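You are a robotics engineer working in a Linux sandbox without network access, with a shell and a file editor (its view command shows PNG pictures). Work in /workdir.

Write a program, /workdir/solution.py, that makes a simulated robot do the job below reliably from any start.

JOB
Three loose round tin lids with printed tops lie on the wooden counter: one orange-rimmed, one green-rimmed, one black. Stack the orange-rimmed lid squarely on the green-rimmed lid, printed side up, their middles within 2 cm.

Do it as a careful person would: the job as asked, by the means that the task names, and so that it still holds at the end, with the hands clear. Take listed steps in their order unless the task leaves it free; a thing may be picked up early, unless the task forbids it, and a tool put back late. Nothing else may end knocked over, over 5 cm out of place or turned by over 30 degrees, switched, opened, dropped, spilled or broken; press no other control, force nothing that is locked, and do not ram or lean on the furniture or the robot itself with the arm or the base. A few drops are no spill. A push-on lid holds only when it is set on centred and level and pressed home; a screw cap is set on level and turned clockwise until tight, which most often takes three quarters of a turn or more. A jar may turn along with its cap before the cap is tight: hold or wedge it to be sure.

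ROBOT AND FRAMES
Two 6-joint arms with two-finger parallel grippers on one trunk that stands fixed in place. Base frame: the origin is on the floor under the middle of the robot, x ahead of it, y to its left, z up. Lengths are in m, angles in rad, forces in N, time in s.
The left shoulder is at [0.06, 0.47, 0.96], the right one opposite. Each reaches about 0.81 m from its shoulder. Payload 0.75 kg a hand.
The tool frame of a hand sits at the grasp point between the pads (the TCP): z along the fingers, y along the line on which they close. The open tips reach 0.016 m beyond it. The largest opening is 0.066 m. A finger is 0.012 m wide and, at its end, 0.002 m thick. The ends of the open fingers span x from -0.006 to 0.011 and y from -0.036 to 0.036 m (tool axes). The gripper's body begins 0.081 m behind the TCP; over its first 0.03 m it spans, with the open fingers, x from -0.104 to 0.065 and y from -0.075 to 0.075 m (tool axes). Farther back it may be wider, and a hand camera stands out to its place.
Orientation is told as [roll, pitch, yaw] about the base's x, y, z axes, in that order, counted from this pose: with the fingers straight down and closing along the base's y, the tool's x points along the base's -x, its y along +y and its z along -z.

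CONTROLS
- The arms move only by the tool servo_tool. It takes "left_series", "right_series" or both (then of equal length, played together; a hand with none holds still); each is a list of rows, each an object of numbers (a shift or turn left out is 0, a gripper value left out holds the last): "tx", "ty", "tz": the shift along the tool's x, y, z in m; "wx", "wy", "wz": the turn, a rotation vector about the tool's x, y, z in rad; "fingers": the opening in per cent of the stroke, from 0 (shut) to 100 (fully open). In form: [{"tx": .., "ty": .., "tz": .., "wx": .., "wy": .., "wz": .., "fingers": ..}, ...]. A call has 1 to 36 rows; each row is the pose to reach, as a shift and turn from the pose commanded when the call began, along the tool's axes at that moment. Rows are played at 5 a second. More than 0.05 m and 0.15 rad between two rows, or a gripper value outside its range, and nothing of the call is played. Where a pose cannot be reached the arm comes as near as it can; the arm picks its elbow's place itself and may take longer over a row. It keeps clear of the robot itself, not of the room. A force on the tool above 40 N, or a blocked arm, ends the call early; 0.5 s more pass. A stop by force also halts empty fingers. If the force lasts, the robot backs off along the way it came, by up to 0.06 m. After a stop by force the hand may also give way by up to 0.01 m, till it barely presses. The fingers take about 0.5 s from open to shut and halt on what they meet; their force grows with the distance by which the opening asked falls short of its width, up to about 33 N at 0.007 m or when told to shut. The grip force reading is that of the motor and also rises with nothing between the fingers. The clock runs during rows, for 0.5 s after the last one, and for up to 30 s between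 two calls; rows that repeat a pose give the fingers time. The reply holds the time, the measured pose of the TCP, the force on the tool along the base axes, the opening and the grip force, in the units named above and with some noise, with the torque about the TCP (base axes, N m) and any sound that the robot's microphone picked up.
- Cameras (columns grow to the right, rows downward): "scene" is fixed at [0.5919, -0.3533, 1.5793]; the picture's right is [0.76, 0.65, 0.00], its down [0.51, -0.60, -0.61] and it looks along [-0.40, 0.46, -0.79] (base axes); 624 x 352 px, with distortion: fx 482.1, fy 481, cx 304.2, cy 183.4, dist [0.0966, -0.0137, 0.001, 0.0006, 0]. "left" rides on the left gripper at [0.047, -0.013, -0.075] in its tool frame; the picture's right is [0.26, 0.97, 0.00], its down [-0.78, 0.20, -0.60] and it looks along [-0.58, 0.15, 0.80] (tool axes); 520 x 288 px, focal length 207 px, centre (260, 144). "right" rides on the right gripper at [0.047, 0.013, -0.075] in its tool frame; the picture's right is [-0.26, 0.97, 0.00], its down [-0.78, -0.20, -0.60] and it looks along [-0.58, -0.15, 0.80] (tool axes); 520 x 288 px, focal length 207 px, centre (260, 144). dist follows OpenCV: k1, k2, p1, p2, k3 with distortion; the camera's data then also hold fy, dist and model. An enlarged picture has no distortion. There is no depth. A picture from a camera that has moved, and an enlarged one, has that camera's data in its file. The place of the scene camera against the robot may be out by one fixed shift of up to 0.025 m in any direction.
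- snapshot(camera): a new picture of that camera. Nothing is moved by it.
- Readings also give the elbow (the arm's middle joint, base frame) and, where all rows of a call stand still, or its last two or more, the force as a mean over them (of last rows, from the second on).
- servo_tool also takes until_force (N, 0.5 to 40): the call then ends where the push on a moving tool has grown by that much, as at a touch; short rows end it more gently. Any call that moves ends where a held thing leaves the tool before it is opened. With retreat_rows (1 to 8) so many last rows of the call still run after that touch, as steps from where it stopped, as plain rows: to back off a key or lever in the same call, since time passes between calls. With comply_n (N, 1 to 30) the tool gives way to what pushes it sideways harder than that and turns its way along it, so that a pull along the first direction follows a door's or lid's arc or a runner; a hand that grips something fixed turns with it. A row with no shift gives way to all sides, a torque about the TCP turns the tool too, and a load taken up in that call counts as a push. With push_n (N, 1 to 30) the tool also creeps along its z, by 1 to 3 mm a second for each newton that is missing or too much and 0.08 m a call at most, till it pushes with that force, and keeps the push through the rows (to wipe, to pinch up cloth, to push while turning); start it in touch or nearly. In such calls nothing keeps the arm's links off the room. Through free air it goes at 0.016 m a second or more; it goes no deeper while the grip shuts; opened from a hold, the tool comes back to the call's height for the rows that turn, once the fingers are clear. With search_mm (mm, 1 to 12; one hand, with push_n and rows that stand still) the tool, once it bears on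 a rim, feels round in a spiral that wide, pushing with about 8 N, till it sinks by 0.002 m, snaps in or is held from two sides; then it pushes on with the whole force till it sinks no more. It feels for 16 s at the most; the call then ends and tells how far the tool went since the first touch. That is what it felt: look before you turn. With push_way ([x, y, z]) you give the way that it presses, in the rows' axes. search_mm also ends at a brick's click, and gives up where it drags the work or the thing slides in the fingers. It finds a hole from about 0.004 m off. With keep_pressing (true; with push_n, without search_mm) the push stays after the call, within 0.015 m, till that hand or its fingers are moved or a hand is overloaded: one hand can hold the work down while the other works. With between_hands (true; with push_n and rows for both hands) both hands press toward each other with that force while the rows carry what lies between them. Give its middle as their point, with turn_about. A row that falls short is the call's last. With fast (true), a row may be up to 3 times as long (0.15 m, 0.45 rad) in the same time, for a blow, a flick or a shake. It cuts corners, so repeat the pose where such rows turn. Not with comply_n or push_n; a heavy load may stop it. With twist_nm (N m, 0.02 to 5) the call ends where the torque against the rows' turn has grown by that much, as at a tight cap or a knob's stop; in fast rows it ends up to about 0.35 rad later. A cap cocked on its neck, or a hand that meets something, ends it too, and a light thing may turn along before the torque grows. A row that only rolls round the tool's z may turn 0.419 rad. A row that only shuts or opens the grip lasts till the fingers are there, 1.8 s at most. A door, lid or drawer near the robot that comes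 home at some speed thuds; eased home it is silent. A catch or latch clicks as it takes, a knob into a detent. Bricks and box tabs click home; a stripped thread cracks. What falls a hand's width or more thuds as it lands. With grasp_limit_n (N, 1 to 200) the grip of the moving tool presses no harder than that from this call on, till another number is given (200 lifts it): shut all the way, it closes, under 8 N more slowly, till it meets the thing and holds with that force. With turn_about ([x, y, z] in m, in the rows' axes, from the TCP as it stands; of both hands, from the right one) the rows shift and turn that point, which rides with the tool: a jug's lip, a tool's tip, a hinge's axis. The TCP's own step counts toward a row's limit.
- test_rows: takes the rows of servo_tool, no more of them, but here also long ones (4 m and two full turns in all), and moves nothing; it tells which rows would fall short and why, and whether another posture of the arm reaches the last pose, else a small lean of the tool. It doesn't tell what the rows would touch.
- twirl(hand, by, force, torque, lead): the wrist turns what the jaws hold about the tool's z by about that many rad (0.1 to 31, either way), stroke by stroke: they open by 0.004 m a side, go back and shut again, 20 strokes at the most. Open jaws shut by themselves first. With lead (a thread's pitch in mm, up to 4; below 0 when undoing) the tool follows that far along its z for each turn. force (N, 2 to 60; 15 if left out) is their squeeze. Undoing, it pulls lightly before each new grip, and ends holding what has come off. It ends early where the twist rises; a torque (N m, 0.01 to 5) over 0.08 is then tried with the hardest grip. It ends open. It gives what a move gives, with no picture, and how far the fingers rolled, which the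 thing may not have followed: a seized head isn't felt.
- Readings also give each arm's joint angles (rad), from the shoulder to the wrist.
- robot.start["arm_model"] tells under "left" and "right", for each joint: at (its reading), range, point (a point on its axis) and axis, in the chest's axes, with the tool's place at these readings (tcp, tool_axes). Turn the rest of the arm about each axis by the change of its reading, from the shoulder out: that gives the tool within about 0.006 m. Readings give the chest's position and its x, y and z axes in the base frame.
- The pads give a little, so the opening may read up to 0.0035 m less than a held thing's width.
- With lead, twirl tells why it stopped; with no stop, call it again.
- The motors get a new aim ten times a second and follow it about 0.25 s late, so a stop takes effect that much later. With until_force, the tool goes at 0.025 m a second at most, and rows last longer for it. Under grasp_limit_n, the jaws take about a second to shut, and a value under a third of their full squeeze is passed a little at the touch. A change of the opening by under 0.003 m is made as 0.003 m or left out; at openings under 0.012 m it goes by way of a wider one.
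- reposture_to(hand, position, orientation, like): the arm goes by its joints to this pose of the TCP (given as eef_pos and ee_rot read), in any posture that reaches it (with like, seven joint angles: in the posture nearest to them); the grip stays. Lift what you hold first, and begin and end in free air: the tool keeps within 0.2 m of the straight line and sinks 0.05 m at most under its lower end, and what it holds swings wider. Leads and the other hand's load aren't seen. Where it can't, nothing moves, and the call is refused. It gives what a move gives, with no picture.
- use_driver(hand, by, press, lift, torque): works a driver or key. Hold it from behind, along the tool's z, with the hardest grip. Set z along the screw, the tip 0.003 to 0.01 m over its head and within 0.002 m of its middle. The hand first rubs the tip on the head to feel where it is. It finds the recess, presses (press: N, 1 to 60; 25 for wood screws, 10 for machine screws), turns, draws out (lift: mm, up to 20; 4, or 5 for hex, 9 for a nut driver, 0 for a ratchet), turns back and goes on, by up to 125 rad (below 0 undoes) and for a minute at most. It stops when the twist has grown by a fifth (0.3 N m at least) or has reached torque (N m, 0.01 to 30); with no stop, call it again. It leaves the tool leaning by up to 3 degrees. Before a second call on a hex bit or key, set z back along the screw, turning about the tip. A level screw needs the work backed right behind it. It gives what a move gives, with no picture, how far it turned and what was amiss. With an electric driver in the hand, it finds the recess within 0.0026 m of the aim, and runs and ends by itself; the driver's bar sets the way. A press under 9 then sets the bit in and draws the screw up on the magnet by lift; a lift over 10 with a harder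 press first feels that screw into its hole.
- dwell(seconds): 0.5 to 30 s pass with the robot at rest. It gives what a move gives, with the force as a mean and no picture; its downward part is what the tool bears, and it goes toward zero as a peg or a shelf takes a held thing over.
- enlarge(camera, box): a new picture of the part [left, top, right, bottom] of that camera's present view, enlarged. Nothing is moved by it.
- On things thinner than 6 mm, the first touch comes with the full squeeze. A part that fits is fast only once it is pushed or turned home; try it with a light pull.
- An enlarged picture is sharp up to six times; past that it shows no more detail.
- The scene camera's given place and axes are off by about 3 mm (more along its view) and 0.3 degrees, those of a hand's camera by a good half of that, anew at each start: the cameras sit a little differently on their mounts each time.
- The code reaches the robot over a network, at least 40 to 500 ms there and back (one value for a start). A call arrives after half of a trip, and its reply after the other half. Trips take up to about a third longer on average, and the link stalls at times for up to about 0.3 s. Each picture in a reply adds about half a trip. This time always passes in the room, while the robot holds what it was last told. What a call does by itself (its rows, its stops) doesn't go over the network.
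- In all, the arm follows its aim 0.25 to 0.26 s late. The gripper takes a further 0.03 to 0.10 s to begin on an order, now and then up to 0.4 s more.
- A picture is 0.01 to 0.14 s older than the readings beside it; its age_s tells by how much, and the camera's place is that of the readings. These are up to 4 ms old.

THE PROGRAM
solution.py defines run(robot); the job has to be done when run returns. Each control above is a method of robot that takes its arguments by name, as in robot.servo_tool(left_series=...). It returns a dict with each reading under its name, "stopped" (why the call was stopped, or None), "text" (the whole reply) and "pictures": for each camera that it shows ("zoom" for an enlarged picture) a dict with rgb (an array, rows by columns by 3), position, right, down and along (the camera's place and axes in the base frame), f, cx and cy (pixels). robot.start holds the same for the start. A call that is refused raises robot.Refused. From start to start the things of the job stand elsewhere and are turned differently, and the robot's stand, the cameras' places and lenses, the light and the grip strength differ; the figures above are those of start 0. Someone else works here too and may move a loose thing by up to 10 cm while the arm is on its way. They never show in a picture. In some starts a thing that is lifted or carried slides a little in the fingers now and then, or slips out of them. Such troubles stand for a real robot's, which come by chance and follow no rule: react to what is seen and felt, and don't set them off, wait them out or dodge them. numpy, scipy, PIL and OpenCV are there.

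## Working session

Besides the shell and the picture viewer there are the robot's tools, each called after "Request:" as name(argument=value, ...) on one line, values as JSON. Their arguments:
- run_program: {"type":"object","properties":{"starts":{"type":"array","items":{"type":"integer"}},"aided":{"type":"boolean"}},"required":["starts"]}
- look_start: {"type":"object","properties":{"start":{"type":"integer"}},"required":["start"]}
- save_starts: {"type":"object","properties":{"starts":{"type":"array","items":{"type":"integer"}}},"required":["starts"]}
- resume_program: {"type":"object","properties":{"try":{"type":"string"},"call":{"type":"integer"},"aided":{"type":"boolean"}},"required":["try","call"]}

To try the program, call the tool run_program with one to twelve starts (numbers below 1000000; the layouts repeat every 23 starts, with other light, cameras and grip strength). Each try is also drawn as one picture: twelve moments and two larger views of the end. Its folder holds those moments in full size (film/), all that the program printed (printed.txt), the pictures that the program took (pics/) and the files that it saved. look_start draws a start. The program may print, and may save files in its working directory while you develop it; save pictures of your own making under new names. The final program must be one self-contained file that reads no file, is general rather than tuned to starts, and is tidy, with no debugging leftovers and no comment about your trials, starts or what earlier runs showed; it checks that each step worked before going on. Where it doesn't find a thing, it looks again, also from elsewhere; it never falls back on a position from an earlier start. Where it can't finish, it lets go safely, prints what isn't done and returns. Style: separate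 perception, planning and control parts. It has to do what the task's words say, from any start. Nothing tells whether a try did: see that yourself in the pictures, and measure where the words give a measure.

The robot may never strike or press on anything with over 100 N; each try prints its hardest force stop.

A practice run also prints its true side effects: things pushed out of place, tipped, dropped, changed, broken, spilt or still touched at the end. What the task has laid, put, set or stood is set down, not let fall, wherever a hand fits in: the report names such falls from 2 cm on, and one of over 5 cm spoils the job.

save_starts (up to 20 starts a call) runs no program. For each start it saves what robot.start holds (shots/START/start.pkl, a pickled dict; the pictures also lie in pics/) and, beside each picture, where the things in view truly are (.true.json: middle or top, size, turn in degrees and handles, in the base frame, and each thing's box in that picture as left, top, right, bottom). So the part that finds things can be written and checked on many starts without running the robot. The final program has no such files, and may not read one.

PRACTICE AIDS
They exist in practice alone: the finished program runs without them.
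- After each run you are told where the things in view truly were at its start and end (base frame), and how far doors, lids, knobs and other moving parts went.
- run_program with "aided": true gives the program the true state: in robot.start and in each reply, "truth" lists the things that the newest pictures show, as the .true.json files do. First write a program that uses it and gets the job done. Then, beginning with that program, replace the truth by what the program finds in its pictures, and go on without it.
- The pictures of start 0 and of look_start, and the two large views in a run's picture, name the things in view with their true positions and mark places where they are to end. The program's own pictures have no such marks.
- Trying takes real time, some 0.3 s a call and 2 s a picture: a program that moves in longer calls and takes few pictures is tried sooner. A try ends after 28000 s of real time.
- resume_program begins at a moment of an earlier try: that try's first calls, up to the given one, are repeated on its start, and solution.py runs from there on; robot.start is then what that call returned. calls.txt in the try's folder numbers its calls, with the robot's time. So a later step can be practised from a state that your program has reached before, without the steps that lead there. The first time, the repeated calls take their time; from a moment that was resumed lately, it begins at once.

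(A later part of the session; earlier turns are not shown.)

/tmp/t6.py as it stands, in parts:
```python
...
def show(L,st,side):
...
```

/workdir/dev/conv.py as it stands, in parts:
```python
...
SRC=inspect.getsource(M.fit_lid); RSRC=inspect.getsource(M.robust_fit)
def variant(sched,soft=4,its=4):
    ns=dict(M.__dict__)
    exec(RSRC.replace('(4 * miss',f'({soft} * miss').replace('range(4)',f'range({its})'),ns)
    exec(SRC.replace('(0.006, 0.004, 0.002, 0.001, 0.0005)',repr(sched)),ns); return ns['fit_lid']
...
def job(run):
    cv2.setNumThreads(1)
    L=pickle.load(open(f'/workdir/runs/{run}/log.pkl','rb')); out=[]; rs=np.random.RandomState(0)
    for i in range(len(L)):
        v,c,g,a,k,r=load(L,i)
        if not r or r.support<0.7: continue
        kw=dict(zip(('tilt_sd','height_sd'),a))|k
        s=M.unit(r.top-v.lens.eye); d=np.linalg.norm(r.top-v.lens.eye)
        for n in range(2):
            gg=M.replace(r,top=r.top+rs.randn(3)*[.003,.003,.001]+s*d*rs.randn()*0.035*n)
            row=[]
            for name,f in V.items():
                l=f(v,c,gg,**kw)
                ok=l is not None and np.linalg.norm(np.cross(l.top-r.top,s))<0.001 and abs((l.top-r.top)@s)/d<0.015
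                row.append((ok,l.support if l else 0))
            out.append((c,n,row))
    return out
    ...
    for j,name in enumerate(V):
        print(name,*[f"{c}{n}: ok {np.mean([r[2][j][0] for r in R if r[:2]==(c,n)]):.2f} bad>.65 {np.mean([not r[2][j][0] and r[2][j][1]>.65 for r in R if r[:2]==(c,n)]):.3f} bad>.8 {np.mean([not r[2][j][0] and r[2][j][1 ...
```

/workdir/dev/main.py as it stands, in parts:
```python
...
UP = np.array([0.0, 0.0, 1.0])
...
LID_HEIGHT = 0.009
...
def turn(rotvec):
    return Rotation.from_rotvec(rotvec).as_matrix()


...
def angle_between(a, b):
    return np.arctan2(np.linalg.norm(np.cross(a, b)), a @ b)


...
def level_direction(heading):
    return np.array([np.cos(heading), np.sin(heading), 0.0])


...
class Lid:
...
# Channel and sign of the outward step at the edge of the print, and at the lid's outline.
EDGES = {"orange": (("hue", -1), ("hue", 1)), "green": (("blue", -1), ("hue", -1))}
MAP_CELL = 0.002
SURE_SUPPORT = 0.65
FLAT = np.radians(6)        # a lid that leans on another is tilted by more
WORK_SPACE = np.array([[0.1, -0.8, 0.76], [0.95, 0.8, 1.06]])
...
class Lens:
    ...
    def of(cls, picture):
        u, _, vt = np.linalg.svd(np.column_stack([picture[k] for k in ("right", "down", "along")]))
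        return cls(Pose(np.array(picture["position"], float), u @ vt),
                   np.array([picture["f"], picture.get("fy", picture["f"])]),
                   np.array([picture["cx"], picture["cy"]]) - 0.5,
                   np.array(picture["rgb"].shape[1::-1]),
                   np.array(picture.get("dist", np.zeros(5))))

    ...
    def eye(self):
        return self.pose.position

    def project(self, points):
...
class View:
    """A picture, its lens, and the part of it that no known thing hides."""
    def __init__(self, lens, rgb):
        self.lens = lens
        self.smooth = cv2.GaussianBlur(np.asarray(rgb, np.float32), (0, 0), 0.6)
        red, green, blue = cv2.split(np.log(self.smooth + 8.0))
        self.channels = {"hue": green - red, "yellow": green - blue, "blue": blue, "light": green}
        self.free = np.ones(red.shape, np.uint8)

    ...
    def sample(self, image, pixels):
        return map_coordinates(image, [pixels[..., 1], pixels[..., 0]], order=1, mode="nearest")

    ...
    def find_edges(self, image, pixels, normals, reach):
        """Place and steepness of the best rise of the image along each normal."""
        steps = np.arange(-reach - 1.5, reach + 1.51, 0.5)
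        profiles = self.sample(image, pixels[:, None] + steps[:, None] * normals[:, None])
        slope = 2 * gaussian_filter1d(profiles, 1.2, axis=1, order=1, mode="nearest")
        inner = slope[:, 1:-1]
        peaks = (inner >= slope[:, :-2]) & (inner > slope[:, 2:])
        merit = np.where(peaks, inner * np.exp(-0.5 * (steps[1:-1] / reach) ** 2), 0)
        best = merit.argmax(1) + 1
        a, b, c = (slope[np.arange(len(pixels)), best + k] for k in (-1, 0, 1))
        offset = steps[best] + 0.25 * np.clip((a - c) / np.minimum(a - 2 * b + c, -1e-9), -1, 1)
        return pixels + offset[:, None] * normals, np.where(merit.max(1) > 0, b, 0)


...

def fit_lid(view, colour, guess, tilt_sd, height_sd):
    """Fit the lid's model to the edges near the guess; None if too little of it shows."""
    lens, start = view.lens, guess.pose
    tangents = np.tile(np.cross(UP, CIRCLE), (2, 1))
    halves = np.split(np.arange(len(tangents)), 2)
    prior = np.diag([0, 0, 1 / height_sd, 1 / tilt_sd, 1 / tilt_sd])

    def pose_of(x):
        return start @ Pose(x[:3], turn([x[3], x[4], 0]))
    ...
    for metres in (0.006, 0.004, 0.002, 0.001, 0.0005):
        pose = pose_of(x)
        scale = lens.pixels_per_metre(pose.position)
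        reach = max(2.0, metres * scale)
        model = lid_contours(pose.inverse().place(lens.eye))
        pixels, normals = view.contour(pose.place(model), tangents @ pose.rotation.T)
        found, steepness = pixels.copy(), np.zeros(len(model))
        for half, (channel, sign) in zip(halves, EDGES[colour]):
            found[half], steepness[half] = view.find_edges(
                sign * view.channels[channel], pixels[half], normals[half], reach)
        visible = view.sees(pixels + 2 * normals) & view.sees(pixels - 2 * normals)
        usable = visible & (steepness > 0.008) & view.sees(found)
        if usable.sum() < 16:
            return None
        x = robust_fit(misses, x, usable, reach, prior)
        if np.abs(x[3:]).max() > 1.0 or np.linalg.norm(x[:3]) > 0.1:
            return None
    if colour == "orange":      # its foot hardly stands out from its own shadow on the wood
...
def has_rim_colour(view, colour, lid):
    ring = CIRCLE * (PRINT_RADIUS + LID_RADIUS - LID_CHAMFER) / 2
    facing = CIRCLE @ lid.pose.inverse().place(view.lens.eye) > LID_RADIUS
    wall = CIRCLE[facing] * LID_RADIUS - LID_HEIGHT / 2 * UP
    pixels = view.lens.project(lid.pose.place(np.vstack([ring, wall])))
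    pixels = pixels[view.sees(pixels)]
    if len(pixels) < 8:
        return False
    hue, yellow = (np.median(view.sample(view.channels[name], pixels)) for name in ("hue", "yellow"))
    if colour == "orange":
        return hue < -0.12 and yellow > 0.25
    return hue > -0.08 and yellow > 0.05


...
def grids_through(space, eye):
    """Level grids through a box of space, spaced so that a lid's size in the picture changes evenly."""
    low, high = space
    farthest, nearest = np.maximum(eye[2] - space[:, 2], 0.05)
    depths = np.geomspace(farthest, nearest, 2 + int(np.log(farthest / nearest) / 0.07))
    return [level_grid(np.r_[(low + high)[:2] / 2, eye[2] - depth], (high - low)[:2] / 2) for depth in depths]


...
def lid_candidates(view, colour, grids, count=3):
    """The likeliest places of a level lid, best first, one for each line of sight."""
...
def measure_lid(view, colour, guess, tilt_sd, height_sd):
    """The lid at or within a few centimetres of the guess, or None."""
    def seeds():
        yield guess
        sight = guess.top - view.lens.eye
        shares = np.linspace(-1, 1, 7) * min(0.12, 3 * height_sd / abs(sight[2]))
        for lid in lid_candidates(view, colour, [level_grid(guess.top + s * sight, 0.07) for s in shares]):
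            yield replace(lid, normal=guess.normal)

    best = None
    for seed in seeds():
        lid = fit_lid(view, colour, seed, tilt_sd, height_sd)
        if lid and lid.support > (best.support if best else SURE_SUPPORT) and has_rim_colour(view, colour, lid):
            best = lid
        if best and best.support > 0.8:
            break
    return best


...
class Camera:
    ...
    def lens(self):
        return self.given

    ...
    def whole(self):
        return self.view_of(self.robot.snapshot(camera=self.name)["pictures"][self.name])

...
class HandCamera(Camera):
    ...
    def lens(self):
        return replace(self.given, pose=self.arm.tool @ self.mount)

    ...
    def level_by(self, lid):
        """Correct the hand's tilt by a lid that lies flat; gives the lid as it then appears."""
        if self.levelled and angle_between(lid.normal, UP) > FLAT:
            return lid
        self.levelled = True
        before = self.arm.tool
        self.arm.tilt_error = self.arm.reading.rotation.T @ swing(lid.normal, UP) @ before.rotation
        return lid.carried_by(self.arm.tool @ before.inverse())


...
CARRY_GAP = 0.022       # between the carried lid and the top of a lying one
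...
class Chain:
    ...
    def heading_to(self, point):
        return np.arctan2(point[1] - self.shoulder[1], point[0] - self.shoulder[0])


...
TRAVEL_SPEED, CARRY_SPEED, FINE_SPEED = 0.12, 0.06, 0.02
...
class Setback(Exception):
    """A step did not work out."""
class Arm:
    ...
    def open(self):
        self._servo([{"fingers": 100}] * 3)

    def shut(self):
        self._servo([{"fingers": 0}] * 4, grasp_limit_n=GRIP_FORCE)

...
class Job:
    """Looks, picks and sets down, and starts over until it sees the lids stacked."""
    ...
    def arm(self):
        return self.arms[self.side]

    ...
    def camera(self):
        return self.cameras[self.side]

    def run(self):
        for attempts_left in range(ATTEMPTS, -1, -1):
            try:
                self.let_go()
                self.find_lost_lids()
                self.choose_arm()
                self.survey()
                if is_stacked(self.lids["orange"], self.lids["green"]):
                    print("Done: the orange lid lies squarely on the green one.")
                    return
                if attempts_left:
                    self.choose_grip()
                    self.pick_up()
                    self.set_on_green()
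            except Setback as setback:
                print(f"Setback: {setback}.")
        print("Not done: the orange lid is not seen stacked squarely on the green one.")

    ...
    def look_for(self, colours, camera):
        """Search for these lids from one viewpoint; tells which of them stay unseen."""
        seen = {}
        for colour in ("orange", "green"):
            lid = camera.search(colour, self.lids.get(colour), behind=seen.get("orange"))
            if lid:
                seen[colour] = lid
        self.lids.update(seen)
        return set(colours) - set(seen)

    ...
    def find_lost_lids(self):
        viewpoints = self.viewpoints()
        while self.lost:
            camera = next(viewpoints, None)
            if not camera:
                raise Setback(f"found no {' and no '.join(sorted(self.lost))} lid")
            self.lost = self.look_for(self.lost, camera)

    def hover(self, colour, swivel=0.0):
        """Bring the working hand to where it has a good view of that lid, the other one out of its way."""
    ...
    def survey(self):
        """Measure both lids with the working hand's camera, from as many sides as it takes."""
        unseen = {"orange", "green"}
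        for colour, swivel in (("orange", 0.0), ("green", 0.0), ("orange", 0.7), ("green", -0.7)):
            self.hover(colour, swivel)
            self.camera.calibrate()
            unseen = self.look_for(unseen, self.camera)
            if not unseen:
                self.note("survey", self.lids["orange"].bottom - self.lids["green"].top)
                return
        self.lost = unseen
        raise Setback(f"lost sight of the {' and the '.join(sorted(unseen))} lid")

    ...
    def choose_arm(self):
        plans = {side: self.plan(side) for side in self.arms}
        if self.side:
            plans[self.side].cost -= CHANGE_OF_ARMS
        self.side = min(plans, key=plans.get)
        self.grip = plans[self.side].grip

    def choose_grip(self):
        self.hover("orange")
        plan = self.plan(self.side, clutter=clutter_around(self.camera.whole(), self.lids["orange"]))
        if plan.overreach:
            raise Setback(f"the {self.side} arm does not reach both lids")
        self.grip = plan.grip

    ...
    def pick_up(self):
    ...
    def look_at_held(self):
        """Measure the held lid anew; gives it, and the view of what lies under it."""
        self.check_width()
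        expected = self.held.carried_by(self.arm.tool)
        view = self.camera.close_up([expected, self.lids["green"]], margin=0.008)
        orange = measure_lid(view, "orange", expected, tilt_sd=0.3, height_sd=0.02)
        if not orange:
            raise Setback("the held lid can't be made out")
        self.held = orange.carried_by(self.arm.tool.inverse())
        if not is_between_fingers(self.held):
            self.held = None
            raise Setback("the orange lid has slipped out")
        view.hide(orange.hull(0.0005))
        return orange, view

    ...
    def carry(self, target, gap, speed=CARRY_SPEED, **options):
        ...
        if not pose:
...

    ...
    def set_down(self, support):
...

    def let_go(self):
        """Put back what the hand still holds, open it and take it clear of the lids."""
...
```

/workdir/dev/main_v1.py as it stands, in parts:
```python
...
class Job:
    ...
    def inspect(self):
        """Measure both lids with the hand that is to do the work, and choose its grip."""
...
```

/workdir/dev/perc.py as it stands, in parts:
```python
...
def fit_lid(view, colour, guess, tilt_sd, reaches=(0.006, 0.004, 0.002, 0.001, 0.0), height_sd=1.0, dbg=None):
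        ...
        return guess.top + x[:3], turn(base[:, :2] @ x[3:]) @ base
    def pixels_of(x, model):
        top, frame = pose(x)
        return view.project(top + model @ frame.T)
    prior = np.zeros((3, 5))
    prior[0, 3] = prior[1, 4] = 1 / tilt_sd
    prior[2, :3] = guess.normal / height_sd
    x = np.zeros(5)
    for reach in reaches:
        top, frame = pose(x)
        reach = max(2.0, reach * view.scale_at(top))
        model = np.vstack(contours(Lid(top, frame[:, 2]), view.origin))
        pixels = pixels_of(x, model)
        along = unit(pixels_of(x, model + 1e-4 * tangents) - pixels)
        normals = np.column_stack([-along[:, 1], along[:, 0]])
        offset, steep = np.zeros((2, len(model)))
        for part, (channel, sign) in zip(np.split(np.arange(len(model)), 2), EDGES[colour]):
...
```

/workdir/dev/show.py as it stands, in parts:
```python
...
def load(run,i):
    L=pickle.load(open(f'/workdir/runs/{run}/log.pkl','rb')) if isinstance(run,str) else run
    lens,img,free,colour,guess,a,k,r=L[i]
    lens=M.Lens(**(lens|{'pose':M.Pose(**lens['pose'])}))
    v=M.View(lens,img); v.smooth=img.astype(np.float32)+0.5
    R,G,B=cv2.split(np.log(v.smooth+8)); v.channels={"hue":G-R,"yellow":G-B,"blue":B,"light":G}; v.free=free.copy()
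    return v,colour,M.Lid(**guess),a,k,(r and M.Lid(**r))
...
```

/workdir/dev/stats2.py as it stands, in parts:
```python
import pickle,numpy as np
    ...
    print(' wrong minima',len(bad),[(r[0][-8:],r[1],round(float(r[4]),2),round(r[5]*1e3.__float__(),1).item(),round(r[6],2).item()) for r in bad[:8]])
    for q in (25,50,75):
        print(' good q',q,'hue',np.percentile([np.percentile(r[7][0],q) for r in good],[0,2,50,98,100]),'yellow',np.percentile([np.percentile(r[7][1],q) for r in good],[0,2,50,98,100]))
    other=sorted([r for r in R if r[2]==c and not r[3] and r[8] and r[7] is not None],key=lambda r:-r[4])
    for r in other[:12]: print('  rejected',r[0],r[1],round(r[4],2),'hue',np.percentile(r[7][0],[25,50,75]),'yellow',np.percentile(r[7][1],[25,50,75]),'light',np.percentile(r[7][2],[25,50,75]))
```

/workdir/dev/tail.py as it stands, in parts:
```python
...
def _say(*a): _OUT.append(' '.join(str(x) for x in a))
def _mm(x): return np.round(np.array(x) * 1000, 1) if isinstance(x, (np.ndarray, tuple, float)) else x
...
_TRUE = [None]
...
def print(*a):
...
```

```bash
cd /workdir && python3 - <<'E'
s=open('dev/conv.py').read()
i=s.index("def variant"); j=s.index("def job")
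s=s[:i]+'''W=(0.010,0.007,0.005,0.004,0.003,0.002,0.001,0.0005)
def variant(sched,edge=("blue",-1),cut=1):
    ns=dict(M.__dict__); ns['EDGES']=dict(M.EDGES,green=(edge,("hue",-1)))
    src=SRC.replace('(0.006, 0.004, 0.002, 0.001, 0.0005)',repr(sched))
    src=src.replace("        if usable.sum() < 16",f"        if colour=='green' and metres>{cut}: usable[:96]=False\\n        if usable.sum() < 16")
    exec(src,ns); return ns['fit_lid']
V={'wide':variant(W),'cut3':variant(W,cut=0.003),'cut2':variant(W,cut=0.002),
   'hue':variant(W,("hue",1)),'g2':variant(W,("g2",1)),'g3':variant(W,("g3",1)),'yel':variant(W,("yellow",1)),'g2cut':variant(W,("g2",1),0.003),'yelcut':variant(W,("yellow",1),0.003)}
'''+s[j:]
s=s.replace("if not r or r.support<0.7: continue","if not r or r.support<0.7 or c!='green': continue\n        v.channels['g2']=v.channels['hue']+v.channels['yellow']; v.channels['g3']=2*v.channels['hue']+v.channels['yellow']")
s=s.replace("for c in('orange','green') for n","for c in('green',) for n").replace("for n in(0,1)])","for n in(0,1)],np.percentile([r[2][j][1] for r in R if r[2][j][0]],[0,2,10,50]).round(2))")
open('dev/conv.py','w').write(s)
E
time OMP_NUM_THREADS=1 OPENBLAS_NUM_THREADS=1 python3 dev/conv.py 006 008
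```

```text
wide green0: ok 0.77 bad>.65 0.000 bad>.8 0.000 | green1: ok 0.80 bad>.65 0.000 bad>.8 0.000 | [0.73 0.79 0.9  0.94]
cut3 green0: ok 0.99 bad>.65 0.000 bad>.8 0.000 | green1: ok 0.96 bad>.65 0.008 bad>.8 0.008 | [0.78 0.8  0.9  0.95]
cut2 green0: ok 0.99 bad>.65 0.000 bad>.8 0.000 | green1: ok 0.96 bad>.65 0.008 bad>.8 0.008 | [0.78 0.8  0.9  0.95]
hue green0: ok 0.93 bad>.65 0.000 bad>.8 0.000 | green1: ok 0.89 bad>.65 0.008 bad>.8 0.008 | [0.79 0.82 0.89 0.94]
g2 green0: ok 0.99 bad>.65 0.000 bad>.8 0.000 | green1: ok 0.93 bad>.65 0.000 bad>.8 0.000 | [0.79 0.88 0.93 0.97]
g3 green0: ok 0.98 bad>.65 0.000 bad>.8 0.000 | green1: ok 0.94 bad>.65 0.000 bad>.8 0.000 | [0.79 0.9  0.93 0.97]
yel green0: ok 0.90 bad>.65 0.000 bad>.8 0.000 | green1: ok 0.84 bad>.65 0.008 bad>.8 0.000 | [0.79 0.83 0.9  0.97]
g2cut green0: ok 0.99 bad>.65 0.000 bad>.8 0.000 | green1: ok 0.96 bad>.65 0.008 bad>.8 0.008 | [0.79 0.88 0.93 0.98]
yelcut green0: ok 0.99 bad>.65 0.000 bad>.8 0.000 | green1: ok 0.96 bad>.65 0.008 bad>.8 0.008 | [0.79 0.83 0.91 0.97]
real	0m21.888s
user	0m40.082s
sys	0m0.208s
```

```bash
cd /workdir && python3 - <<'E'
s=open('dev/conv.py').read()
i=s.index("def variant"); j=s.index("def job")
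s=s[:i]+'''def variant(a,b):
    ns=dict(M.__dict__); ns['EDGES']=dict(M.EDGES,orange=(a,b))
    src=SRC.replace('(0.006, 0.004, 0.002, 0.001, 0.0005)',repr(W))
    exec(src,ns); return ns['fit_lid']
V={f'{a}{b}':variant(a,b) for a in (("hue",-1),("yellow",1),("rb",1)) for b in (("hue",1),("yellow",-1),("rb",-1))}
'''+s[j:]
s=s.replace("c!='green'","c!='orange'").replace("v.channels['g2']=","v.channels['rb']=v.channels['yellow']-v.channels['hue']; v.channels['g2']=").replace("for c in('green',)","for c in('orange',)")
open('dev/conv2.py','w').write(s)
E
time OMP_NUM_THREADS=1 OPENBLAS_NUM_THREADS=1 python3 dev/conv2.py 006 008
```

```text
('hue', -1)('hue', 1) orange0: ok 1.00 bad>.65 0.000 bad>.8 0.000 | orange1: ok 1.00 bad>.65 0.000 bad>.8 0.000 | [0.74 0.79 0.87 0.94]
('hue', -1)('yellow', -1) orange0: ok 0.88 bad>.65 0.107 bad>.8 0.081 | orange1: ok 0.88 bad>.65 0.115 bad>.8 0.090 | [0.6  0.74 0.83 0.92]
('hue', -1)('rb', -1) orange0: ok 0.92 bad>.65 0.073 bad>.8 0.064 | orange1: ok 0.93 bad>.65 0.073 bad>.8 0.064 | [0.74 0.79 0.85 0.94]
('yellow', 1)('hue', 1) orange0: ok 0.82 bad>.65 0.090 bad>.8 0.013 | orange1: ok 0.82 bad>.65 0.090 bad>.8 0.013 | [0.52 0.66 0.85 0.97]
('yellow', 1)('yellow', -1) orange0: ok 0.79 bad>.65 0.047 bad>.8 0.004 | orange1: ok 0.80 bad>.65 0.047 bad>.8 0.004 | [0.49 0.58 0.67 0.8 ]
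('yellow', 1)('rb', -1) orange0: ok 0.90 bad>.65 0.026 bad>.8 0.009 | orange1: ok 0.89 bad>.65 0.026 bad>.8 0.004 | [0.58 0.61 0.7  0.83]
('rb', 1)('hue', 1) orange0: ok 0.88 bad>.65 0.068 bad>.8 0.009 | orange1: ok 0.89 bad>.65 0.068 bad>.8 0.009 | [0.53 0.71 0.87 0.97]
('rb', 1)('yellow', -1) orange0: ok 0.85 bad>.65 0.051 bad>.8 0.013 | orange1: ok 0.86 bad>.65 0.047 bad>.8 0.013 | [0.58 0.66 0.73 0.83]
('rb', 1)('rb', -1) orange0: ok 0.93 bad>.65 0.026 bad>.8 0.009 | orange1: ok 0.92 bad>.65 0.034 bad>.8 0.009 | [0.51 0.63 0.75 0.87]
real	0m43.396s
user	1m17.840s
sys	0m0.371s
```

```bash
cd /workdir && python3 - <<'E'
s=open('dev/main.py').read()
def rep(a,b):
    global s
    assert s.count(a)==1,(s.count(a),a)
    s=s.replace(a,b)
rep('"green": (("blue", -1), ("hue", -1))}','"green": (("green", 1), ("hue", -1))}')
rep('{"hue": green - red, "yellow": green - blue, "blue": blue, "light": green}','{"hue": green - red, "yellow": green - blue, "green": 2 * green - red - blue}')
rep('(0.006, 0.004, 0.002, 0.001, 0.0005)','(0.010, 0.007, 0.005, 0.004, 0.003, 0.002, 0.001, 0.0005)')
rep('''    hue, yellow = (np.median(view.sample(view.channels[name], pixels)) for name in ("hue", "yellow"))
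    if colour == "orange":
        return hue < -0.12 and yellow > 0.25
    return hue > -0.08 and yellow > 0.05
''','''    hue, yellow = (view.sample(view.channels[name], pixels) for name in ("hue", "yellow"))
    if colour == "orange":      # gloss may wash out much of a rim, and reflections may tint it
        return np.percentile(hue, 25) < -0.15 and np.percentile(yellow, 80) > 0.8
    return np.percentile(hue, 80) > -0.1 and np.median(yellow) > 0.0
''')
rep('''        self.hover("orange")
        plan = self.plan(''','''        self.hover("orange")
        if self.look_for({"orange"}, self.camera):
            raise Setback("the orange lid has moved")
        plan = self.plan(''')
rep('''        for colour in ("orange", "green"):
            lid = camera.search''','''        for colour in ("orange", "green") if "green" in colours else ("orange",):
            lid = camera.search''')
rep('''(("orange", 0.0), ("green", 0.0), ("orange", 0.7), ("green", -0.7))''','''(("green", 0.0), ("orange", 0.0), ("green", 0.7), ("orange", -0.7))''')
open('dev/main.py','w').write(s)
t=open('dev/show.py').read()
t=t.replace('{"hue":G-R,"yellow":G-B,"blue":B,"light":G}','{"hue":G-R,"yellow":G-B,"green":2*G-R-B,"light":G}')
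open('dev/show.py','w').write(t)
E
sed -i 's/(25,50,75)/(25,50,80)/; s/\[25,50,75\]/[25,50,80]/g' dev/stats2.py; OMP_NUM_THREADS=1 OPENBLAS_NUM_THREADS=1 python3 dev/stats.py 006 008 && python3 dev/stats2.py | cut -c1-200
cat > dev/scene_check.py <<'E'
import sys; sys.path.insert(0,'/workdir/dev')
import main as M, pickle, json, numpy as np, glob, time
for s in range(40):
    st=pickle.load(open(f'shots/{s}/start.pkl','rb')); p=st['pictures']['scene']
    v=M.View(M.Lens.of(p),p['rgb'])
    T=[t for t in json.load(open(glob.glob(f'shots/{s}/pics/*scene.true.json')[0])) if t['name']=='tin lid']
    out=[]
    for c,t in zip(('orange','green'),T):
        t0=time.time(); C=M.lid_candidates(v,c,M.grids_through(M.WORK_SPACE,v.lens.eye))
        b=t['box']; rank=[k for k,l in enumerate(C) if np.abs(v.lens.project(l.top)-[(b[0]+b[2])/2,(b[1]+b[3])/2]).max()<10]
        out.append(f"{rank[0] if rank else '-'}:{(C[rank[0]].top[2]-0.909)*1e3 if rank else 0:.0f}")
    print(s,*out,end=' | ')
print(time.time()-t0)
E
python3 dev/scene_check.py
```

```text
orange
 good support pct [0.62 0.76 0.84 0.91 0.95] 235
 wrong minima 85 [('6_start9', 6, 0.66, 2.0, 0.04), ('6_start8', 12, 0.65, 3.0, 0.1), ('6_start5', 6, 0.62, 2.7, 0.1), ('start106', 20, 0.61, 4.0, 0.09), ('start110', 15, 0.6, 2.5, 0.05), ('start103',
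 good q 25 hue [-0.51 -0.51 -0.45 -0.39 -0.36] yellow [0.19 0.23 0.92 1.92 2.15]
 good q 50 hue [-0.5  -0.49 -0.43 -0.32 -0.24] yellow [0.29 0.43 1.35 2.27 2.32]
 good q 80 hue [-0.48 -0.47 -0.4  -0.21 -0.15] yellow [1.52 1.8  2.15 2.48 2.51]
  rejected 008_start107 6 0.55 hue [-0.37 -0.29 -0.21] yellow [0.28 0.59 1.99] light [4.43 5.02 5.23]
  rejected 006_start2 14 0.36 hue [-0.34 -0.31 -0.25] yellow [0.58 0.75 0.93] light [4.29 4.45 4.65]
  rejected 006_start2 13 0.3 hue [-0.34 -0.32 -0.28] yellow [0.67 0.77 0.9 ] light [4.13 4.35 4.52]
  rejected 006_start2 12 0.28 hue [-0.34 -0.32 -0.25] yellow [0.62 0.81 0.94] light [4.06 4.29 4.46]
green
 good support pct [0.82 0.9  0.91 0.95 0.98] 123
 wrong minima 85 [('_start13', 11, 0.61, 2.8, 0.09), ('start107', 21, 0.58, 4.3, 0.01), ('_start13', 11, 0.57, 2.7, 0.09), ('6_start8', 11, 0.56, 2.8, 0.09), ('6_start8', 11, 0.55, 2.8, 0.09), ('6_sta
 good q 25 hue [-0.2  -0.14  0.02  0.15  0.17] yellow [0.13 0.16 0.31 0.62 0.64]
 good q 50 hue [-0.08 -0.08  0.07  0.23  0.3 ] yellow [0.13 0.17 0.37 0.79 0.83]
 good q 80 hue [-0.    0.01  0.11  0.35  0.48] yellow [0.22 0.26 0.57 1.16 1.3 ]
  rejected 006_start5 9 1.0 hue [0.09 0.11 0.12] yellow [0.23 0.23 0.43] light [5.12 5.19 5.24]
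  rejected 006_start5 15 1.0 hue [-0.14 -0.09  0.14] yellow [0.63 0.79 1.29] light [3.87 4.09 4.27]
  rejected 008_start107 15 1.0 hue [0.07 0.09 0.16] yellow [0.35 0.45 0.6 ] light [4.33 4.44 4.66]
  rejected 006_start2 1 0.98 hue [0.02 0.09 0.09] yellow [0.24 0.24 0.45] light [4.69 5.3  5.33]
  rejected 006_start2 5 0.98 hue [0.02 0.09 0.09] yellow [0.24 0.24 0.45] light [4.7  5.32 5.33]
  rejected 008_start106 25 0.97 hue [-0.13 -0.09  0.11] yellow [0.42 0.52 0.81] light [4.27 4.36 4.51]
  rejected 008_start106 19 0.97 hue [-0.13 -0.11  0.12] yellow [0.44 0.62 0.86] light [4.16 4.27 4.42]
  rejected 006_start2 16 0.49 hue [-0.29 -0.28 -0.26] yellow [0.42 0.45 0.5 ] light [4.69 4.79 4.88]
  rejected 006_start2 10 0.47 hue [-0.4  -0.23 -0.07] yellow [-0.1  -0.04  0.26] light [3.95 4.65 5.25]
  rejected 006_start2 2 0.45 hue [-0.3  -0.27 -0.24] yellow [0.39 0.42 0.48] light [4.41 4.67 4.85]
  rejected 008_start106 4 0.44 hue [-0.44 -0.09 -0.06] yellow [-0.02 -0.01  0.28] light [3.87 4.91 5.14]
  rejected 006_start2 18 0.43 hue [-0.32 -0.25  0.06] yellow [0.16 0.49 0.63] light [4.26 4.66 4.85]Traceback (most recent call last):
  File "/workdir/dev/scene_check.py", line 6, in <module>
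    T=[t for t in json.load(open(glob.glob(f'shots/{s}/pics/*scene.true.json')[0])) if t['name']=='tin lid']
                                                                                       ~^^^^^^^^
TypeError: string indices must be integers, not 'str'
```

```bash
cd /workdir && python3 - <<'E'
s=open('dev/main.py').read()
def rep(a,b):
    global s
    assert s.count(a)==1,(s.count(a),a)
    s=s.replace(a,b)
rep('SURE_SUPPORT = 0.65\n','LEAST_SUPPORT = {"orange": 0.52, "green": 0.65}     # gloss hides more of the orange lid\'s contours\n')
rep('''    best = None
    for seed in seeds():
        lid = fit_lid(view, colour, seed, tilt_sd, height_sd)
        if lid and lid.support > (best.support if best else SURE_SUPPORT) and has_rim_colour(view, colour, lid):
            best = lid
        if best and best.support > 0.8:
            break
    return best
''','''    best, to_beat = None, LEAST_SUPPORT[colour]
    for seed in seeds():
        lid = fit_lid(view, colour, seed, tilt_sd, height_sd)
        if lid and lid.support > to_beat and has_rim_colour(view, colour, lid):
            best, to_beat = lid, lid.support
        if to_beat > 0.8:
            break
    return best
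''')
open('dev/main.py','w').write(s)
E
sed -i "s/    T=\[t for t in json.load(open(glob.glob(f'shots\/{s}\/pics\/\*scene.true.json')\[0\])) if/    T=json.load(open(glob.glob(f'shots\/{s}\/pics\/*scene.true.json')[0])); T=T if isinstance(T,list) else T['things']; T=[t for t in T if/" dev/scene_check.py; python3 dev/scene_check.py; python3 - <<'E'
import sys; sys.path.insert(0,'/workdir/dev')
from show import *
np.set_printoptions(precision=4,suppress=True)
for i in (2,6,7):
    v,c,g,a,k,r=load('008_start107',i); print(i,r and r.top,M.measure_lid(v,c,g,*a,**k))
E
grep -E "measure [0-9] |NOTE app" runs/008_start107/trace.txt
```

```text
0 0:79 0:-4 | 1 0:39 0:-3 | 2 0:41 0:8 | 3 0:39 0:-4 | 4 0:20 0:20 | 5 0:40 0:-3 | 6 0:38 0:6 | 7 0:39 0:6 | 8 0:63 0:15 | 9 0:63 0:-36 | 10 0:40 0:7 | 11 0:24 0:-6 | 12 0:56 0:21 | 13 0:39 0:6 | 14 0:39 0:-3 | 15 0:39 0:-3 | 16 0:39 0:6 | 17 0:64 0:16 | 18 0:56 0:20 | 19 0:39 0:-3 | 20 0:39 0:6 | 21 1:55 0:19 | 22 0:40 0:-3 | 23 0:40 0:-2 | 24 0:63 0:15 | 25 0:21 0:21 | 26 0:21 0:21 | 27 0:39 0:6 | 28 0:57 0:21 | 29 0:19 0:-19 | 30 0:40 0:-2 | 31 0:62 0:14 | 32 1:65 0:17 | 33 0:56 0:20 | 34 0:63 0:14 | 35 0:40 0:-3 | 36 0:39 0:-3 | 37 0:22 0:22 | 38 0:64 0:16 | 39 0:56 0:20 | 1.786820650100708
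2 [ 0.5178 -0.0715  0.9111] Lid(top=array([ 0.5178, -0.0715,  0.9111]), normal=array([-0.0067,  0.0057,  1.    ]), support=np.float64(0.9133333333333333))
6 None Lid(top=array([ 0.517 , -0.0671,  0.9088]), normal=array([-0.0507, -0.0542,  0.9972]), support=np.float64(0.5374149659863946))
7 [ 0.5155 -0.0681  0.9109] Lid(top=array([ 0.516 , -0.0678,  0.9105]), normal=array([-0.0265, -0.0156,  0.9995]), support=np.float64(0.6054421768707483))
   measure 0 orange top [528.  -74.9 925.8] d [-16.   17.1 -23.5] tilt [-0.6  1.1] sup 0.86
   measure 1 green top [ 454.1 -150.9  919.1] d [-23.9  15.1 -30.1] tilt [-0.2  0.4] sup 0.95
   measure 2 orange top [517.8 -71.5 911.1] d [-10.3   3.4 -14.6] tilt [-0.4  0.3] sup 0.91
   measure 3 green None
   measure 4 green None
   measure 5 green None
   measure 6 orange None
   measure 7 orange top [515.5 -68.1 910.9] d [ 6.6  6.6 -3. ] tilt [-1.1 -0.6] sup 0.65
   measure 8 green top [ 446.1 -151.2  908.4] d [ -8.   -0.3 -10.8] tilt [0.7 0.3] sup 0.93
   measure 9 orange top [518.7 -72.9 908.5] d [ 5.4 -3.6  1.1] tilt [0.7 0.1] sup 0.94
  NOTE approach [25. 45.] [ 3.3 -5.4  4.7]
  NOTE approach [11. 20.] [ 0.6 -1.7  0. ]
  NOTE approach [5. 9.] [ 0.2 -0.4  0.7]
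  NOTE approach [0. 0.] [-1.2  1.7 -0.6]
```

```bash
cd /workdir && python3 - <<'E'
import sys; sys.path.insert(0,'/workdir/dev')
from show import *
rows=[]
for run,i in (('008_start107',7),('008_start111',17)):
    v,c,g,a,k,r=load(run,i); p=v.lens.project(r.top).astype(int)
    sl=np.s_[max(p[1]-75,0):p[1]+65,p[0]-100:p[0]+100]
    def n(x): x=x[sl]; lo,hi=np.percentile(x,[1,99]); return cv2.cvtColor(np.clip((x-lo)/(hi-lo)*255,0,255).astype(np.uint8),cv2.COLOR_GRAY2BGR)
    ims=[v.smooth[sl][:,:,::-1].astype(np.uint8),n(v.channels['hue']),n(v.channels['yellow']),n(v.channels['green'])]
    rows.append(np.hstack([cv2.resize(x,(400,280),interpolation=cv2.INTER_CUBIC) for x in ims]))
cv2.imwrite('/tmp/a.png',np.vstack(rows))
E
```

```text
(no output)
```

View /tmp/a.png

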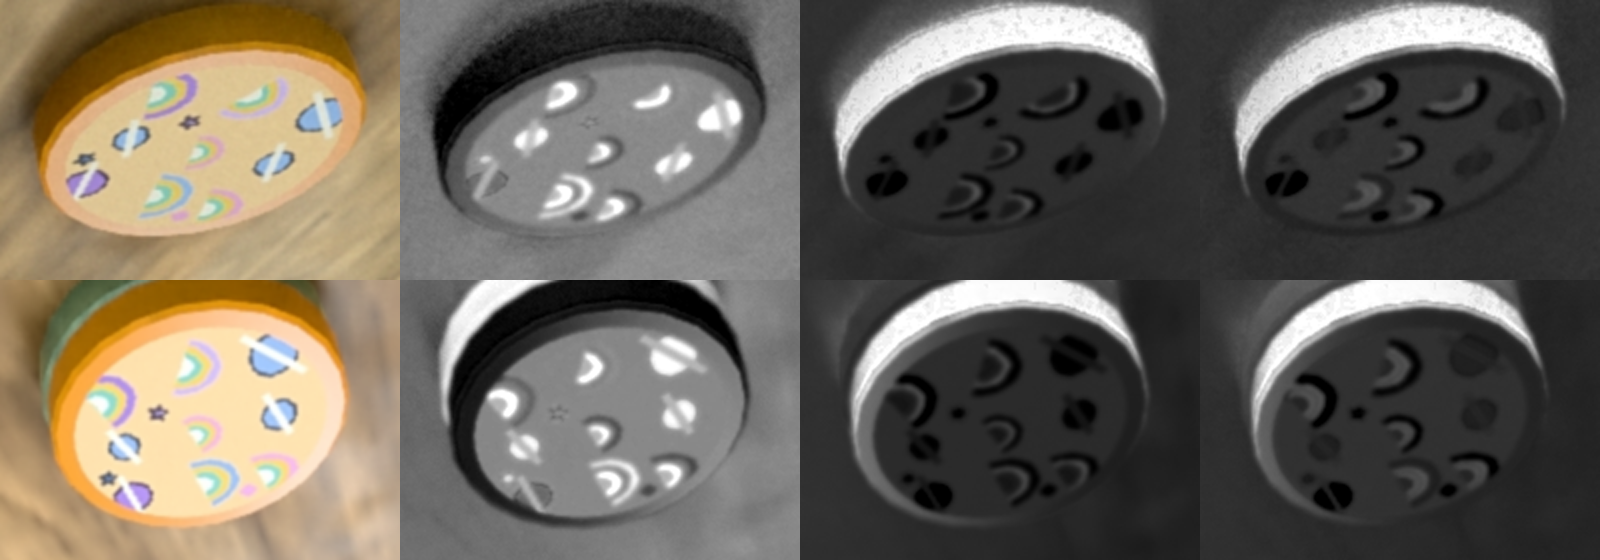

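```bash
cd /workdir && cat > /tmp/g.py <<'E'
import sys; sys.path.insert(0,'/workdir/dev')
from show import *
import inspect
np.set_printoptions(precision=1,suppress=True)
SRC=inspect.getsource(M.fit_lid); W='(0.010, 0.007, 0.005, 0.004, 0.003, 0.002, 0.001, 0.0005)'
def variant(sched,cap=None):
    ns=dict(M.__dict__); src=SRC.replace(W,repr(sched)); 
    if cap:
        V=inspect.getsource(M.View.find_edges).replace("merit = np.where(peaks, inner *",f"merit = np.where(peaks, np.minimum(inner,{cap}) *")
        import textwrap; exec(textwrap.dedent(V),ns); src=src.replace("view.find_edges(\n","find_edges(view,\n")
    exec(src,ns); return ns['fit_lid']
for run,i in (('008_start107',6),('008_start107',7),('008_start111',17),('008_start111',7),('008_start108',10),('008_start110',6)):
    v,c,g,a,k,r=load(run,i); kw=dict(zip(('tilt_sd','height_sd'),a))|k
    l=M.fit_lid(v,c,g,**kw); out=[l]
    out.append(variant((0.002,0.002,0.001,0.001,0.0005))(v,c,M.replace(l,normal=g.normal),**kw))
    for cap in (0.04,0.02): out.append(variant(eval(W),cap)(v,c,g,**kw))
    print(run,i,*[f"{x.top*1e3} {np.degrees(x.normal[:2])} {x.support:.2f} |" for x in out])
E
python3 /tmp/g.py
```

```text
008_start107 6 [517.  -67.1 908.8] [-2.9 -3.1] 0.54 | [515.7 -68.1 911. ] [-0.2 -0.1] 0.76 | [516.4 -67.6 909.8] [-2. -2.] 0.52 | [515.8 -68.  910.8] [-0.2 -0.1] 0.76 |
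008_start107 7 [516.  -67.8 910.5] [-1.5 -0.9] 0.61 | [515.9 -67.9 910.9] [-0.5 -0.2] 0.80 | [515.6 -68.  910.8] [-1.4 -0.5] 0.66 | [512.8 -71.6 913.1] [ 0.4 -2.4] 0.54 |
008_start111 17 [478.2 -92.1 922.9] [ 0.2 -0.2] 0.74 | [478.2 -92.1 922.9] [ 0.2 -0.2] 0.74 | [478.2 -92.1 922.9] [ 0.2 -0.2] 0.74 | [478.2 -92.1 922.9] [ 0.2 -0.2] 0.74 |
008_start111 7 [472.2  11.7 913.6] [ 0.1 -0.1] 0.90 | [472.3  11.7 913.7] [ 0.1 -0.1] 0.90 | [472.3  11.7 913.7] [ 0.1 -0.1] 0.90 | [472.3  11.7 913.7] [ 0.1 -0.1] 0.90 |
008_start108 10 [466.5 -51.9 910.9] [0.  0.1] 0.84 | [466.7 -51.8 910.7] [-0.1 -0.1] 0.86 | [466.5 -51.9 910.9] [0.  0.1] 0.84 | [466.5 -52.  910.9] [0.1 0.1] 0.83 |
008_start110 6 [520.  -43.9 909.2] [-0.1  0.2] 0.76 | [520.  -43.9 909.2] [-0.   0.2] 0.76 | [520.  -43.9 909.2] [-0.1  0.2] 0.76 | [520.  -43.9 909.2] [-0.1  0.2] 0.78 |
```

```bash
cd /workdir && python3 - <<'E'
s=open('dev/main.py').read()
def rep(a,b):
    global s
    assert s.count(a)==1,(s.count(a),a)
    s=s.replace(a,b)
rep('def fit_lid(view, colour, guess, tilt_sd, height_sd):','def fit_lid(view, colour, guess, tilt_sd, height_sd, reaches):')
rep('(0.010, 0.007, 0.005, 0.004, 0.003, 0.002, 0.001, 0.0005):','reaches:')
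rep('MAP_CELL = 0.002\n','''# How far from the model's contours edges are sought, round by round.
ROUGH_REACHES, FINE_REACHES = (0.010, 0.007, 0.005, 0.004, 0.003), (0.002, 0.002, 0.001, 0.001, 0.0005)
MAP_CELL = 0.002
''')
rep('''    best, to_beat = None, LEAST_SUPPORT[colour]
    for seed in seeds():
        lid = fit_lid(view, colour, seed, tilt_sd, height_sd)
''','''    def fits():
        for seed in seeds():
            rough = fit_lid(view, colour, seed, tilt_sd, height_sd, ROUGH_REACHES + FINE_REACHES)
            if rough:
                yield rough
                # A strong edge next to a faint one may have drawn the model askew.
                yield fit_lid(view, colour, replace(rough, normal=seed.normal), tilt_sd, height_sd, FINE_REACHES)

    best, to_beat = None, LEAST_SUPPORT[colour]
    for lid in fits():
''')
rep("if to_beat > 0.8:","if to_beat > 0.85:")
rep("if self.levelled and angle_between(lid.normal, UP) > FLAT:","if self.levelled and (lid.support < 0.7 or angle_between(lid.normal, UP) > FLAT):")
open('dev/main.py','w').write(s)
E
sed -n '/width r 0.0577/,$p' runs/008_start107/trace.txt | sed -E 's/, \(\[0.6, -0.193, 0.904\], 0.0, 0\)//' | cut -c1-150
```

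```text
   width r 0.0577 18.7 t 33.2
   TRUE t 34.8 [([0.519, -0.076, 0.925], 1.0, 1), ([0.45, -0.153, 0.904], 0.0, 0)]
   glide r by [ 0.   0.  30.3] miss [-2.5 -0.8 -9.8] deg [-0.7  1.   0.6] F [-0.9, -0.6, -9.6]
   TRUE t 36.0 [([0.523, -0.074, 0.934], 0.0, 1), ([0.45, -0.153, 0.904], 0.0, 0)]
   glide r by [2.5 0.8 9.8] miss [ 0.4  0.7 -0.5] deg [ 0.2  0.1 -0.1] F [4.3, 4.5, -6.1]
   measure 13 orange top [522.3 -74.3 939.4] d [ 0.2 -2.  -0.4] tilt [-0.2 -0.5] sup 0.86
   TRUE t 39.7 [([0.441, -0.154, 0.938], 14.0, 3), ([0.45, -0.153, 0.904], 0.0, 0)]
   width r 0.0538 18.6 t 39.7
   glide r by [-76.1 -76.8   0. ] miss [0.7 1.  5.9] deg [ 0.5 -0.5 -0.1] F [13.9, 12.4, -0.4]
   measure 14 orange top [ 441.1 -154.8  942.8] d [-5.9 -4.7 -2.5] tilt [-2.9  0.2] sup 0.93
   measure 15 green None
   TRUE t 41.1 [([0.443, -0.152, 0.938], 15.0, 1), ([0.45, -0.153, 0.904], 0.0, 0)]
   glide r by [ 5.8  3.6 -3.7] miss [-3.1 -1.7  3.9] deg [ 0.3 -0.3  0. ] F [-14.3, -10.9, -3.4]
   TRUE t 42.3 [([0.447, -0.151, 0.933], 15.0, 0), ([0.45, -0.153, 0.904], 0.0, 0)]
   glide r by [ 3.1  1.7 -3.9] miss [ 0.5 -0.3 -1.3] deg [-0.1  0.2  0.1] F [-12.4, -9.5, -1.6]
   measure 16 orange top [ 446.6 -151.6  938.1] d [-0. -0.  0.] tilt [ 0.3 -0.1] sup 0.91
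   measure 17 green top [ 449.9 -153.6  909.1] d [ 3.8 -2.4  0.8] tilt [0.6 0.4] sup 0.94
  NOTE set 22.0 [-8.4 -1.3  2.7] [17.8 -0.1 17.2] [-476.5   25.5 -878.8]
   TRUE t 43.8 [([0.451, -0.152, 0.936], 14.0, 0), ([0.45, -0.153, 0.904], 0.0, 0)]
   glide r by [ 3.3 -2.   2. ] miss [0.5 0.5 0.6] deg [ 0.3 -0.   0. ] F [-13.4, -9.3, -3.0]
   measure 18 orange top [ 450.4 -153.   940.7] d [ 0. -0. -0.] tilt [-0.1 -0.1] sup 0.91
   measure 19 green top [ 449.6 -153.8  909.5] d [-0.3 -0.2  0.4] tilt [0.1 0. ] sup 0.95
  NOTE set 22.0 [0.8 0.9 0.2] [17.8 -0.2 17.2] [-477.3   28.  -878.3]
   TRUE t 45.9 [([0.453, -0.152, 0.924], 14.0, 1), ([0.45, -0.153, 0.904], 0.0, 0)]
   glide r by [ -0.8  -0.8 -14.2] miss [2.8 0.9 2.9] deg [-0.2 -0.4  0. ] F [1.8, 1.2, 7.5]
   measure 20 orange top [ 452.5 -153.   929.4] d [-0.  -0.   0.1] tilt [-0.3  0.1] sup 0.93
   measure 21 green top [ 449.9 -153.9  909.6] d [ 0.3 -0.2  0.1] tilt [0.1 0.1] sup 1.00
  NOTE set 8.0 [2.6 1.  2.8] [17.8 -0.1 17.2] [-477.6   26.4 -878.2]
   TRUE t 47.8 [([0.449, -0.151, 0.913], 14.0, 0), ([0.45, -0.153, 0.904], 0.0, 0)]
   glide r by [ -2.5  -1.  -12.3] miss [-0.8  1.7  1. ] deg [0.2 0.1 0.1] F [0.8, 2.2, 9.5]
  NOTE down [-0.8  1.8 -0.5]
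   width r 0.0658 0.1 t 49.6
   glide r by [-5.9 -5.4 20. ] miss [ 0.2 -0.6 -8.2] deg [-0.5  0.6  0.1] F [12.9, 11.3, -2.9]
   glide r by [-0.2  0.6  8.2] miss [-1.8 -1.4 -1.9] deg [-0.4  0.5 -0.4] F [-0.2, -0.7, -9.8]
   glide r by [-44.5 -40.3  75. ] miss [1.2 1.8 3.2] deg [ 0.5 -0.7  0.2] F [12.6, 9.9, 0.5]
  PLAN L 0 51 stretch 0.955 over 0.000 cost 1.23 clutter 0
  PLAN R 0 30 stretch 0.700 over 0.000 cost 0.74 clutter 0
   glide r by [-18.7 -12.5   1.3] miss [ 0.6 -1.5  1. ] deg [ 0.3  0.  -0.1] F [12.3, 8.3, 3.0]
   measure 22 orange top [ 446.1 -149.   918.2] d [-3.8  4.9 -0.5] tilt [0.2 0.1] sup 0.91
   measure 23 green top [ 447.8 -149.7  908.8] d [-2.1  4.3 -0.8] tilt [-0.   0.1] sup 0.97
  NOTE survey [-1.3  0.8  0.6]
PRINT Done: the orange lid lies squarely on the green one.
```

```bash
cd /workdir && sed -i 's/self.camera.close_up(\[expected, self.lids\["green"\]\], margin=0.008)/self.camera.close_up([expected, self.lids["green"]], margin=0.015)/' dev/main.py && cat > dev/stress.py <<'E'

# ---- stress scenarios (development only) ----
import zlib as _z
_SWAP = [False]
def _c(colour): return {"orange": "green", "green": "orange"}[colour] if _SWAP[0] else colour
_m2, _lc = measure_lid, lid_candidates
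def measure_lid(view, colour, *a, **k):
    c, was = _c(colour), _SWAP[0]; _SWAP[0] = False
    try: return _m2(view, c, *a, **k)
    finally: _SWAP[0] = was
def lid_candidates(view, colour, *a, **k): return _lc(view, _c(colour), *a, **k)
def _swap(job):
    _SWAP[0] = not _SWAP[0]
    job.lids = {"orange": job.lids["green"], "green": job.lids["orange"]}
def _relocate(job, colour, place, on_top=False):
    """place(lids) -> xy"""
    n = len(_OUT)
    if colour == "green": _swap(job)
    try:
        job.let_go(); job.find_lost_lids(); job.choose_arm(); job.survey()
        xy = place(job.lids["orange"].top, job.lids["green"].top)
        other = job.lids["green"]
        target = Lid(np.r_[xy, other.top[2] - (0 if on_top else LID_HEIGHT)], UP)
        job.lids["green"] = target; job.choose_grip(); job.lids["green"] = other
        job.pick_up()
        job.carry(Lid(np.r_[xy, other.top[2]], UP), CARRY_GAP)
        job.carry(target, 0.008, FINE_SPEED, tolerance=0.002)
        job.set_down(target); job.let_go()
    finally:
        if colour == "green": _swap(job)
        del _OUT[n:]
def _free(rs, around, lo, hi, avoid, home):
    for _ in range(500):
        xy = around[:2] + rs.uniform(lo, hi) * level_direction(rs.uniform(0, 6.283))[:2]
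        rel = xy - home[0][:2]
        # the counter, in the layout's own axes
        ang = np.arctan2(*(home[0] - home[1])[1::-1]) - np.arctan2(0.08, 0.07)
        u, v = turn(-ang * UP)[:2, :2] @ rel
        if all(np.linalg.norm(xy - a[:2]) > 0.062 for a in avoid + [home[2]]) and -0.085 < u < 0.12 and -0.17 < v < 0.005:
            return xy
    raise Setback("no place")
def _stress(robot, kinds):
    rs = np.random.RandomState(_z.crc32(robot.start["pictures"]["scene"]["rgb"].tobytes()))
    job = Job(robot); res = []
    job.find_lost_lids(); job.choose_arm(); job.survey()
    o, g = job.lids["orange"].top, job.lids["green"].top
    ang = np.arctan2(*(o - g)[1::-1]) - np.arctan2(0.08, 0.07)
    home = [o, g, o + turn(ang * UP) @ [0.08, -0.12, 0]]
    def apart():
        if np.linalg.norm((job.lids["orange"].top - job.lids["green"].top)[:2]) < 0.07:
            _relocate(job, "orange", lambda o, g: _free(rs, g, 0.08, 0.12, [g], home))
    def once(name, hook):
        orig = getattr(job, name)
        def f(*a, **k):
            if hook(*a, **k) is not False: delattr(job, name)
            return orig(*a, **k)
        setattr(job, name, f)
    for kind in kinds:
        info = ""
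        try:
            if kind in ("half", "near", "off"):
                d = {"half": rs.uniform(0.028, 0.056), "near": rs.uniform(0.061, 0.068), "off": rs.uniform(0.008, 0.026)}[kind]
                def place(o, g):
                    return _free(rs, g, d, d, [], home)
                _relocate(job, "orange", place, on_top=kind != "near"); info = f"d {d:.3f}"
            elif kind in ("move_o", "move_g"):
                apart(); job.survey(); colour = {"o": "orange", "g": "green"}[kind[-1]]; old = job.lids[colour]
                _relocate(job, colour, lambda o, g: _free(rs, o, 0.02, 0.1, [g], home))
                def stale(*a, **k): job.lids[colour] = old
                once("pick_up", stale); info = f"stale {_mm(old.top)} now {_mm(job.lids[colour].top)}"
            elif kind == "drop":
                apart(); share = rs.uniform(0, 1.0); info = f"share {share:.2f}"
                def drop(*a, **k):
                    mid = Lid(job.lids["green"].top + (1 - share) * (job.lids["orange"].top - job.lids["green"].top) * [1, 1, 0], UP)
                    job.carry(mid, CARRY_GAP); job.arm.open(); job.arm.shut()
                once("set_on_green", drop)
            elif kind == "far":
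                apart()
                def place(o, g):
                    sh = job.arm.chain.shoulder; h = job.arm.chain.heading_to(home[0]) + rs.uniform(-0.03, 0.03) - 0.05 * (job.side == "left")
                    return (sh + rs.uniform(0.70, 0.745) * level_direction(h))[:2]
                _relocate(job, "orange", place)
            elif kind == "blind":
                apart(); job.lids = {}; job.lost = {"orange", "green"}; job.scene.search = lambda *a, **k: None
                for c in job.cameras.values(): c.levelled = False; c.arm.tilt_error = np.eye(3)
        except Setback as e:
            _say("SETUP FAILED", kind, e); job.let_go(); continue
        _say("=== SCENARIO", kind, info, "TRUE", _TRUE[0] and _TRUE[0][:2]); n = len(_OUT); start = _TRUE[0]
        job.failed_headings = {s: [] for s in job.arms}
        job.run()
        job.scene.__dict__.pop("search", None); job.scene.whole()
        end = _TRUE[0]
        _say("=== RESULT", kind, info, "from", _mm(np.subtract(start[0][0], start[1][0])), "tilt", start[0][2], "to", _mm(np.subtract(end[0][0], end[1][0])), "green moved", _mm(np.subtract(end[1][0], start[1][0]))[:2], "|", [l[6:46] for l in _OUT[n:] if l.startswith("PRINT")])
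_print = lambda *a: None
E
mk(){ cat dev/main.py dev/tail.py dev/stress.py > solution.py; echo "_run = lambda robot: _stress(robot, $1)" >> solution.py; }; mk '["half","off","drop","move_g","near","move_o","half"]'; python3 -c "import solution"
```

```text
(no output)
```

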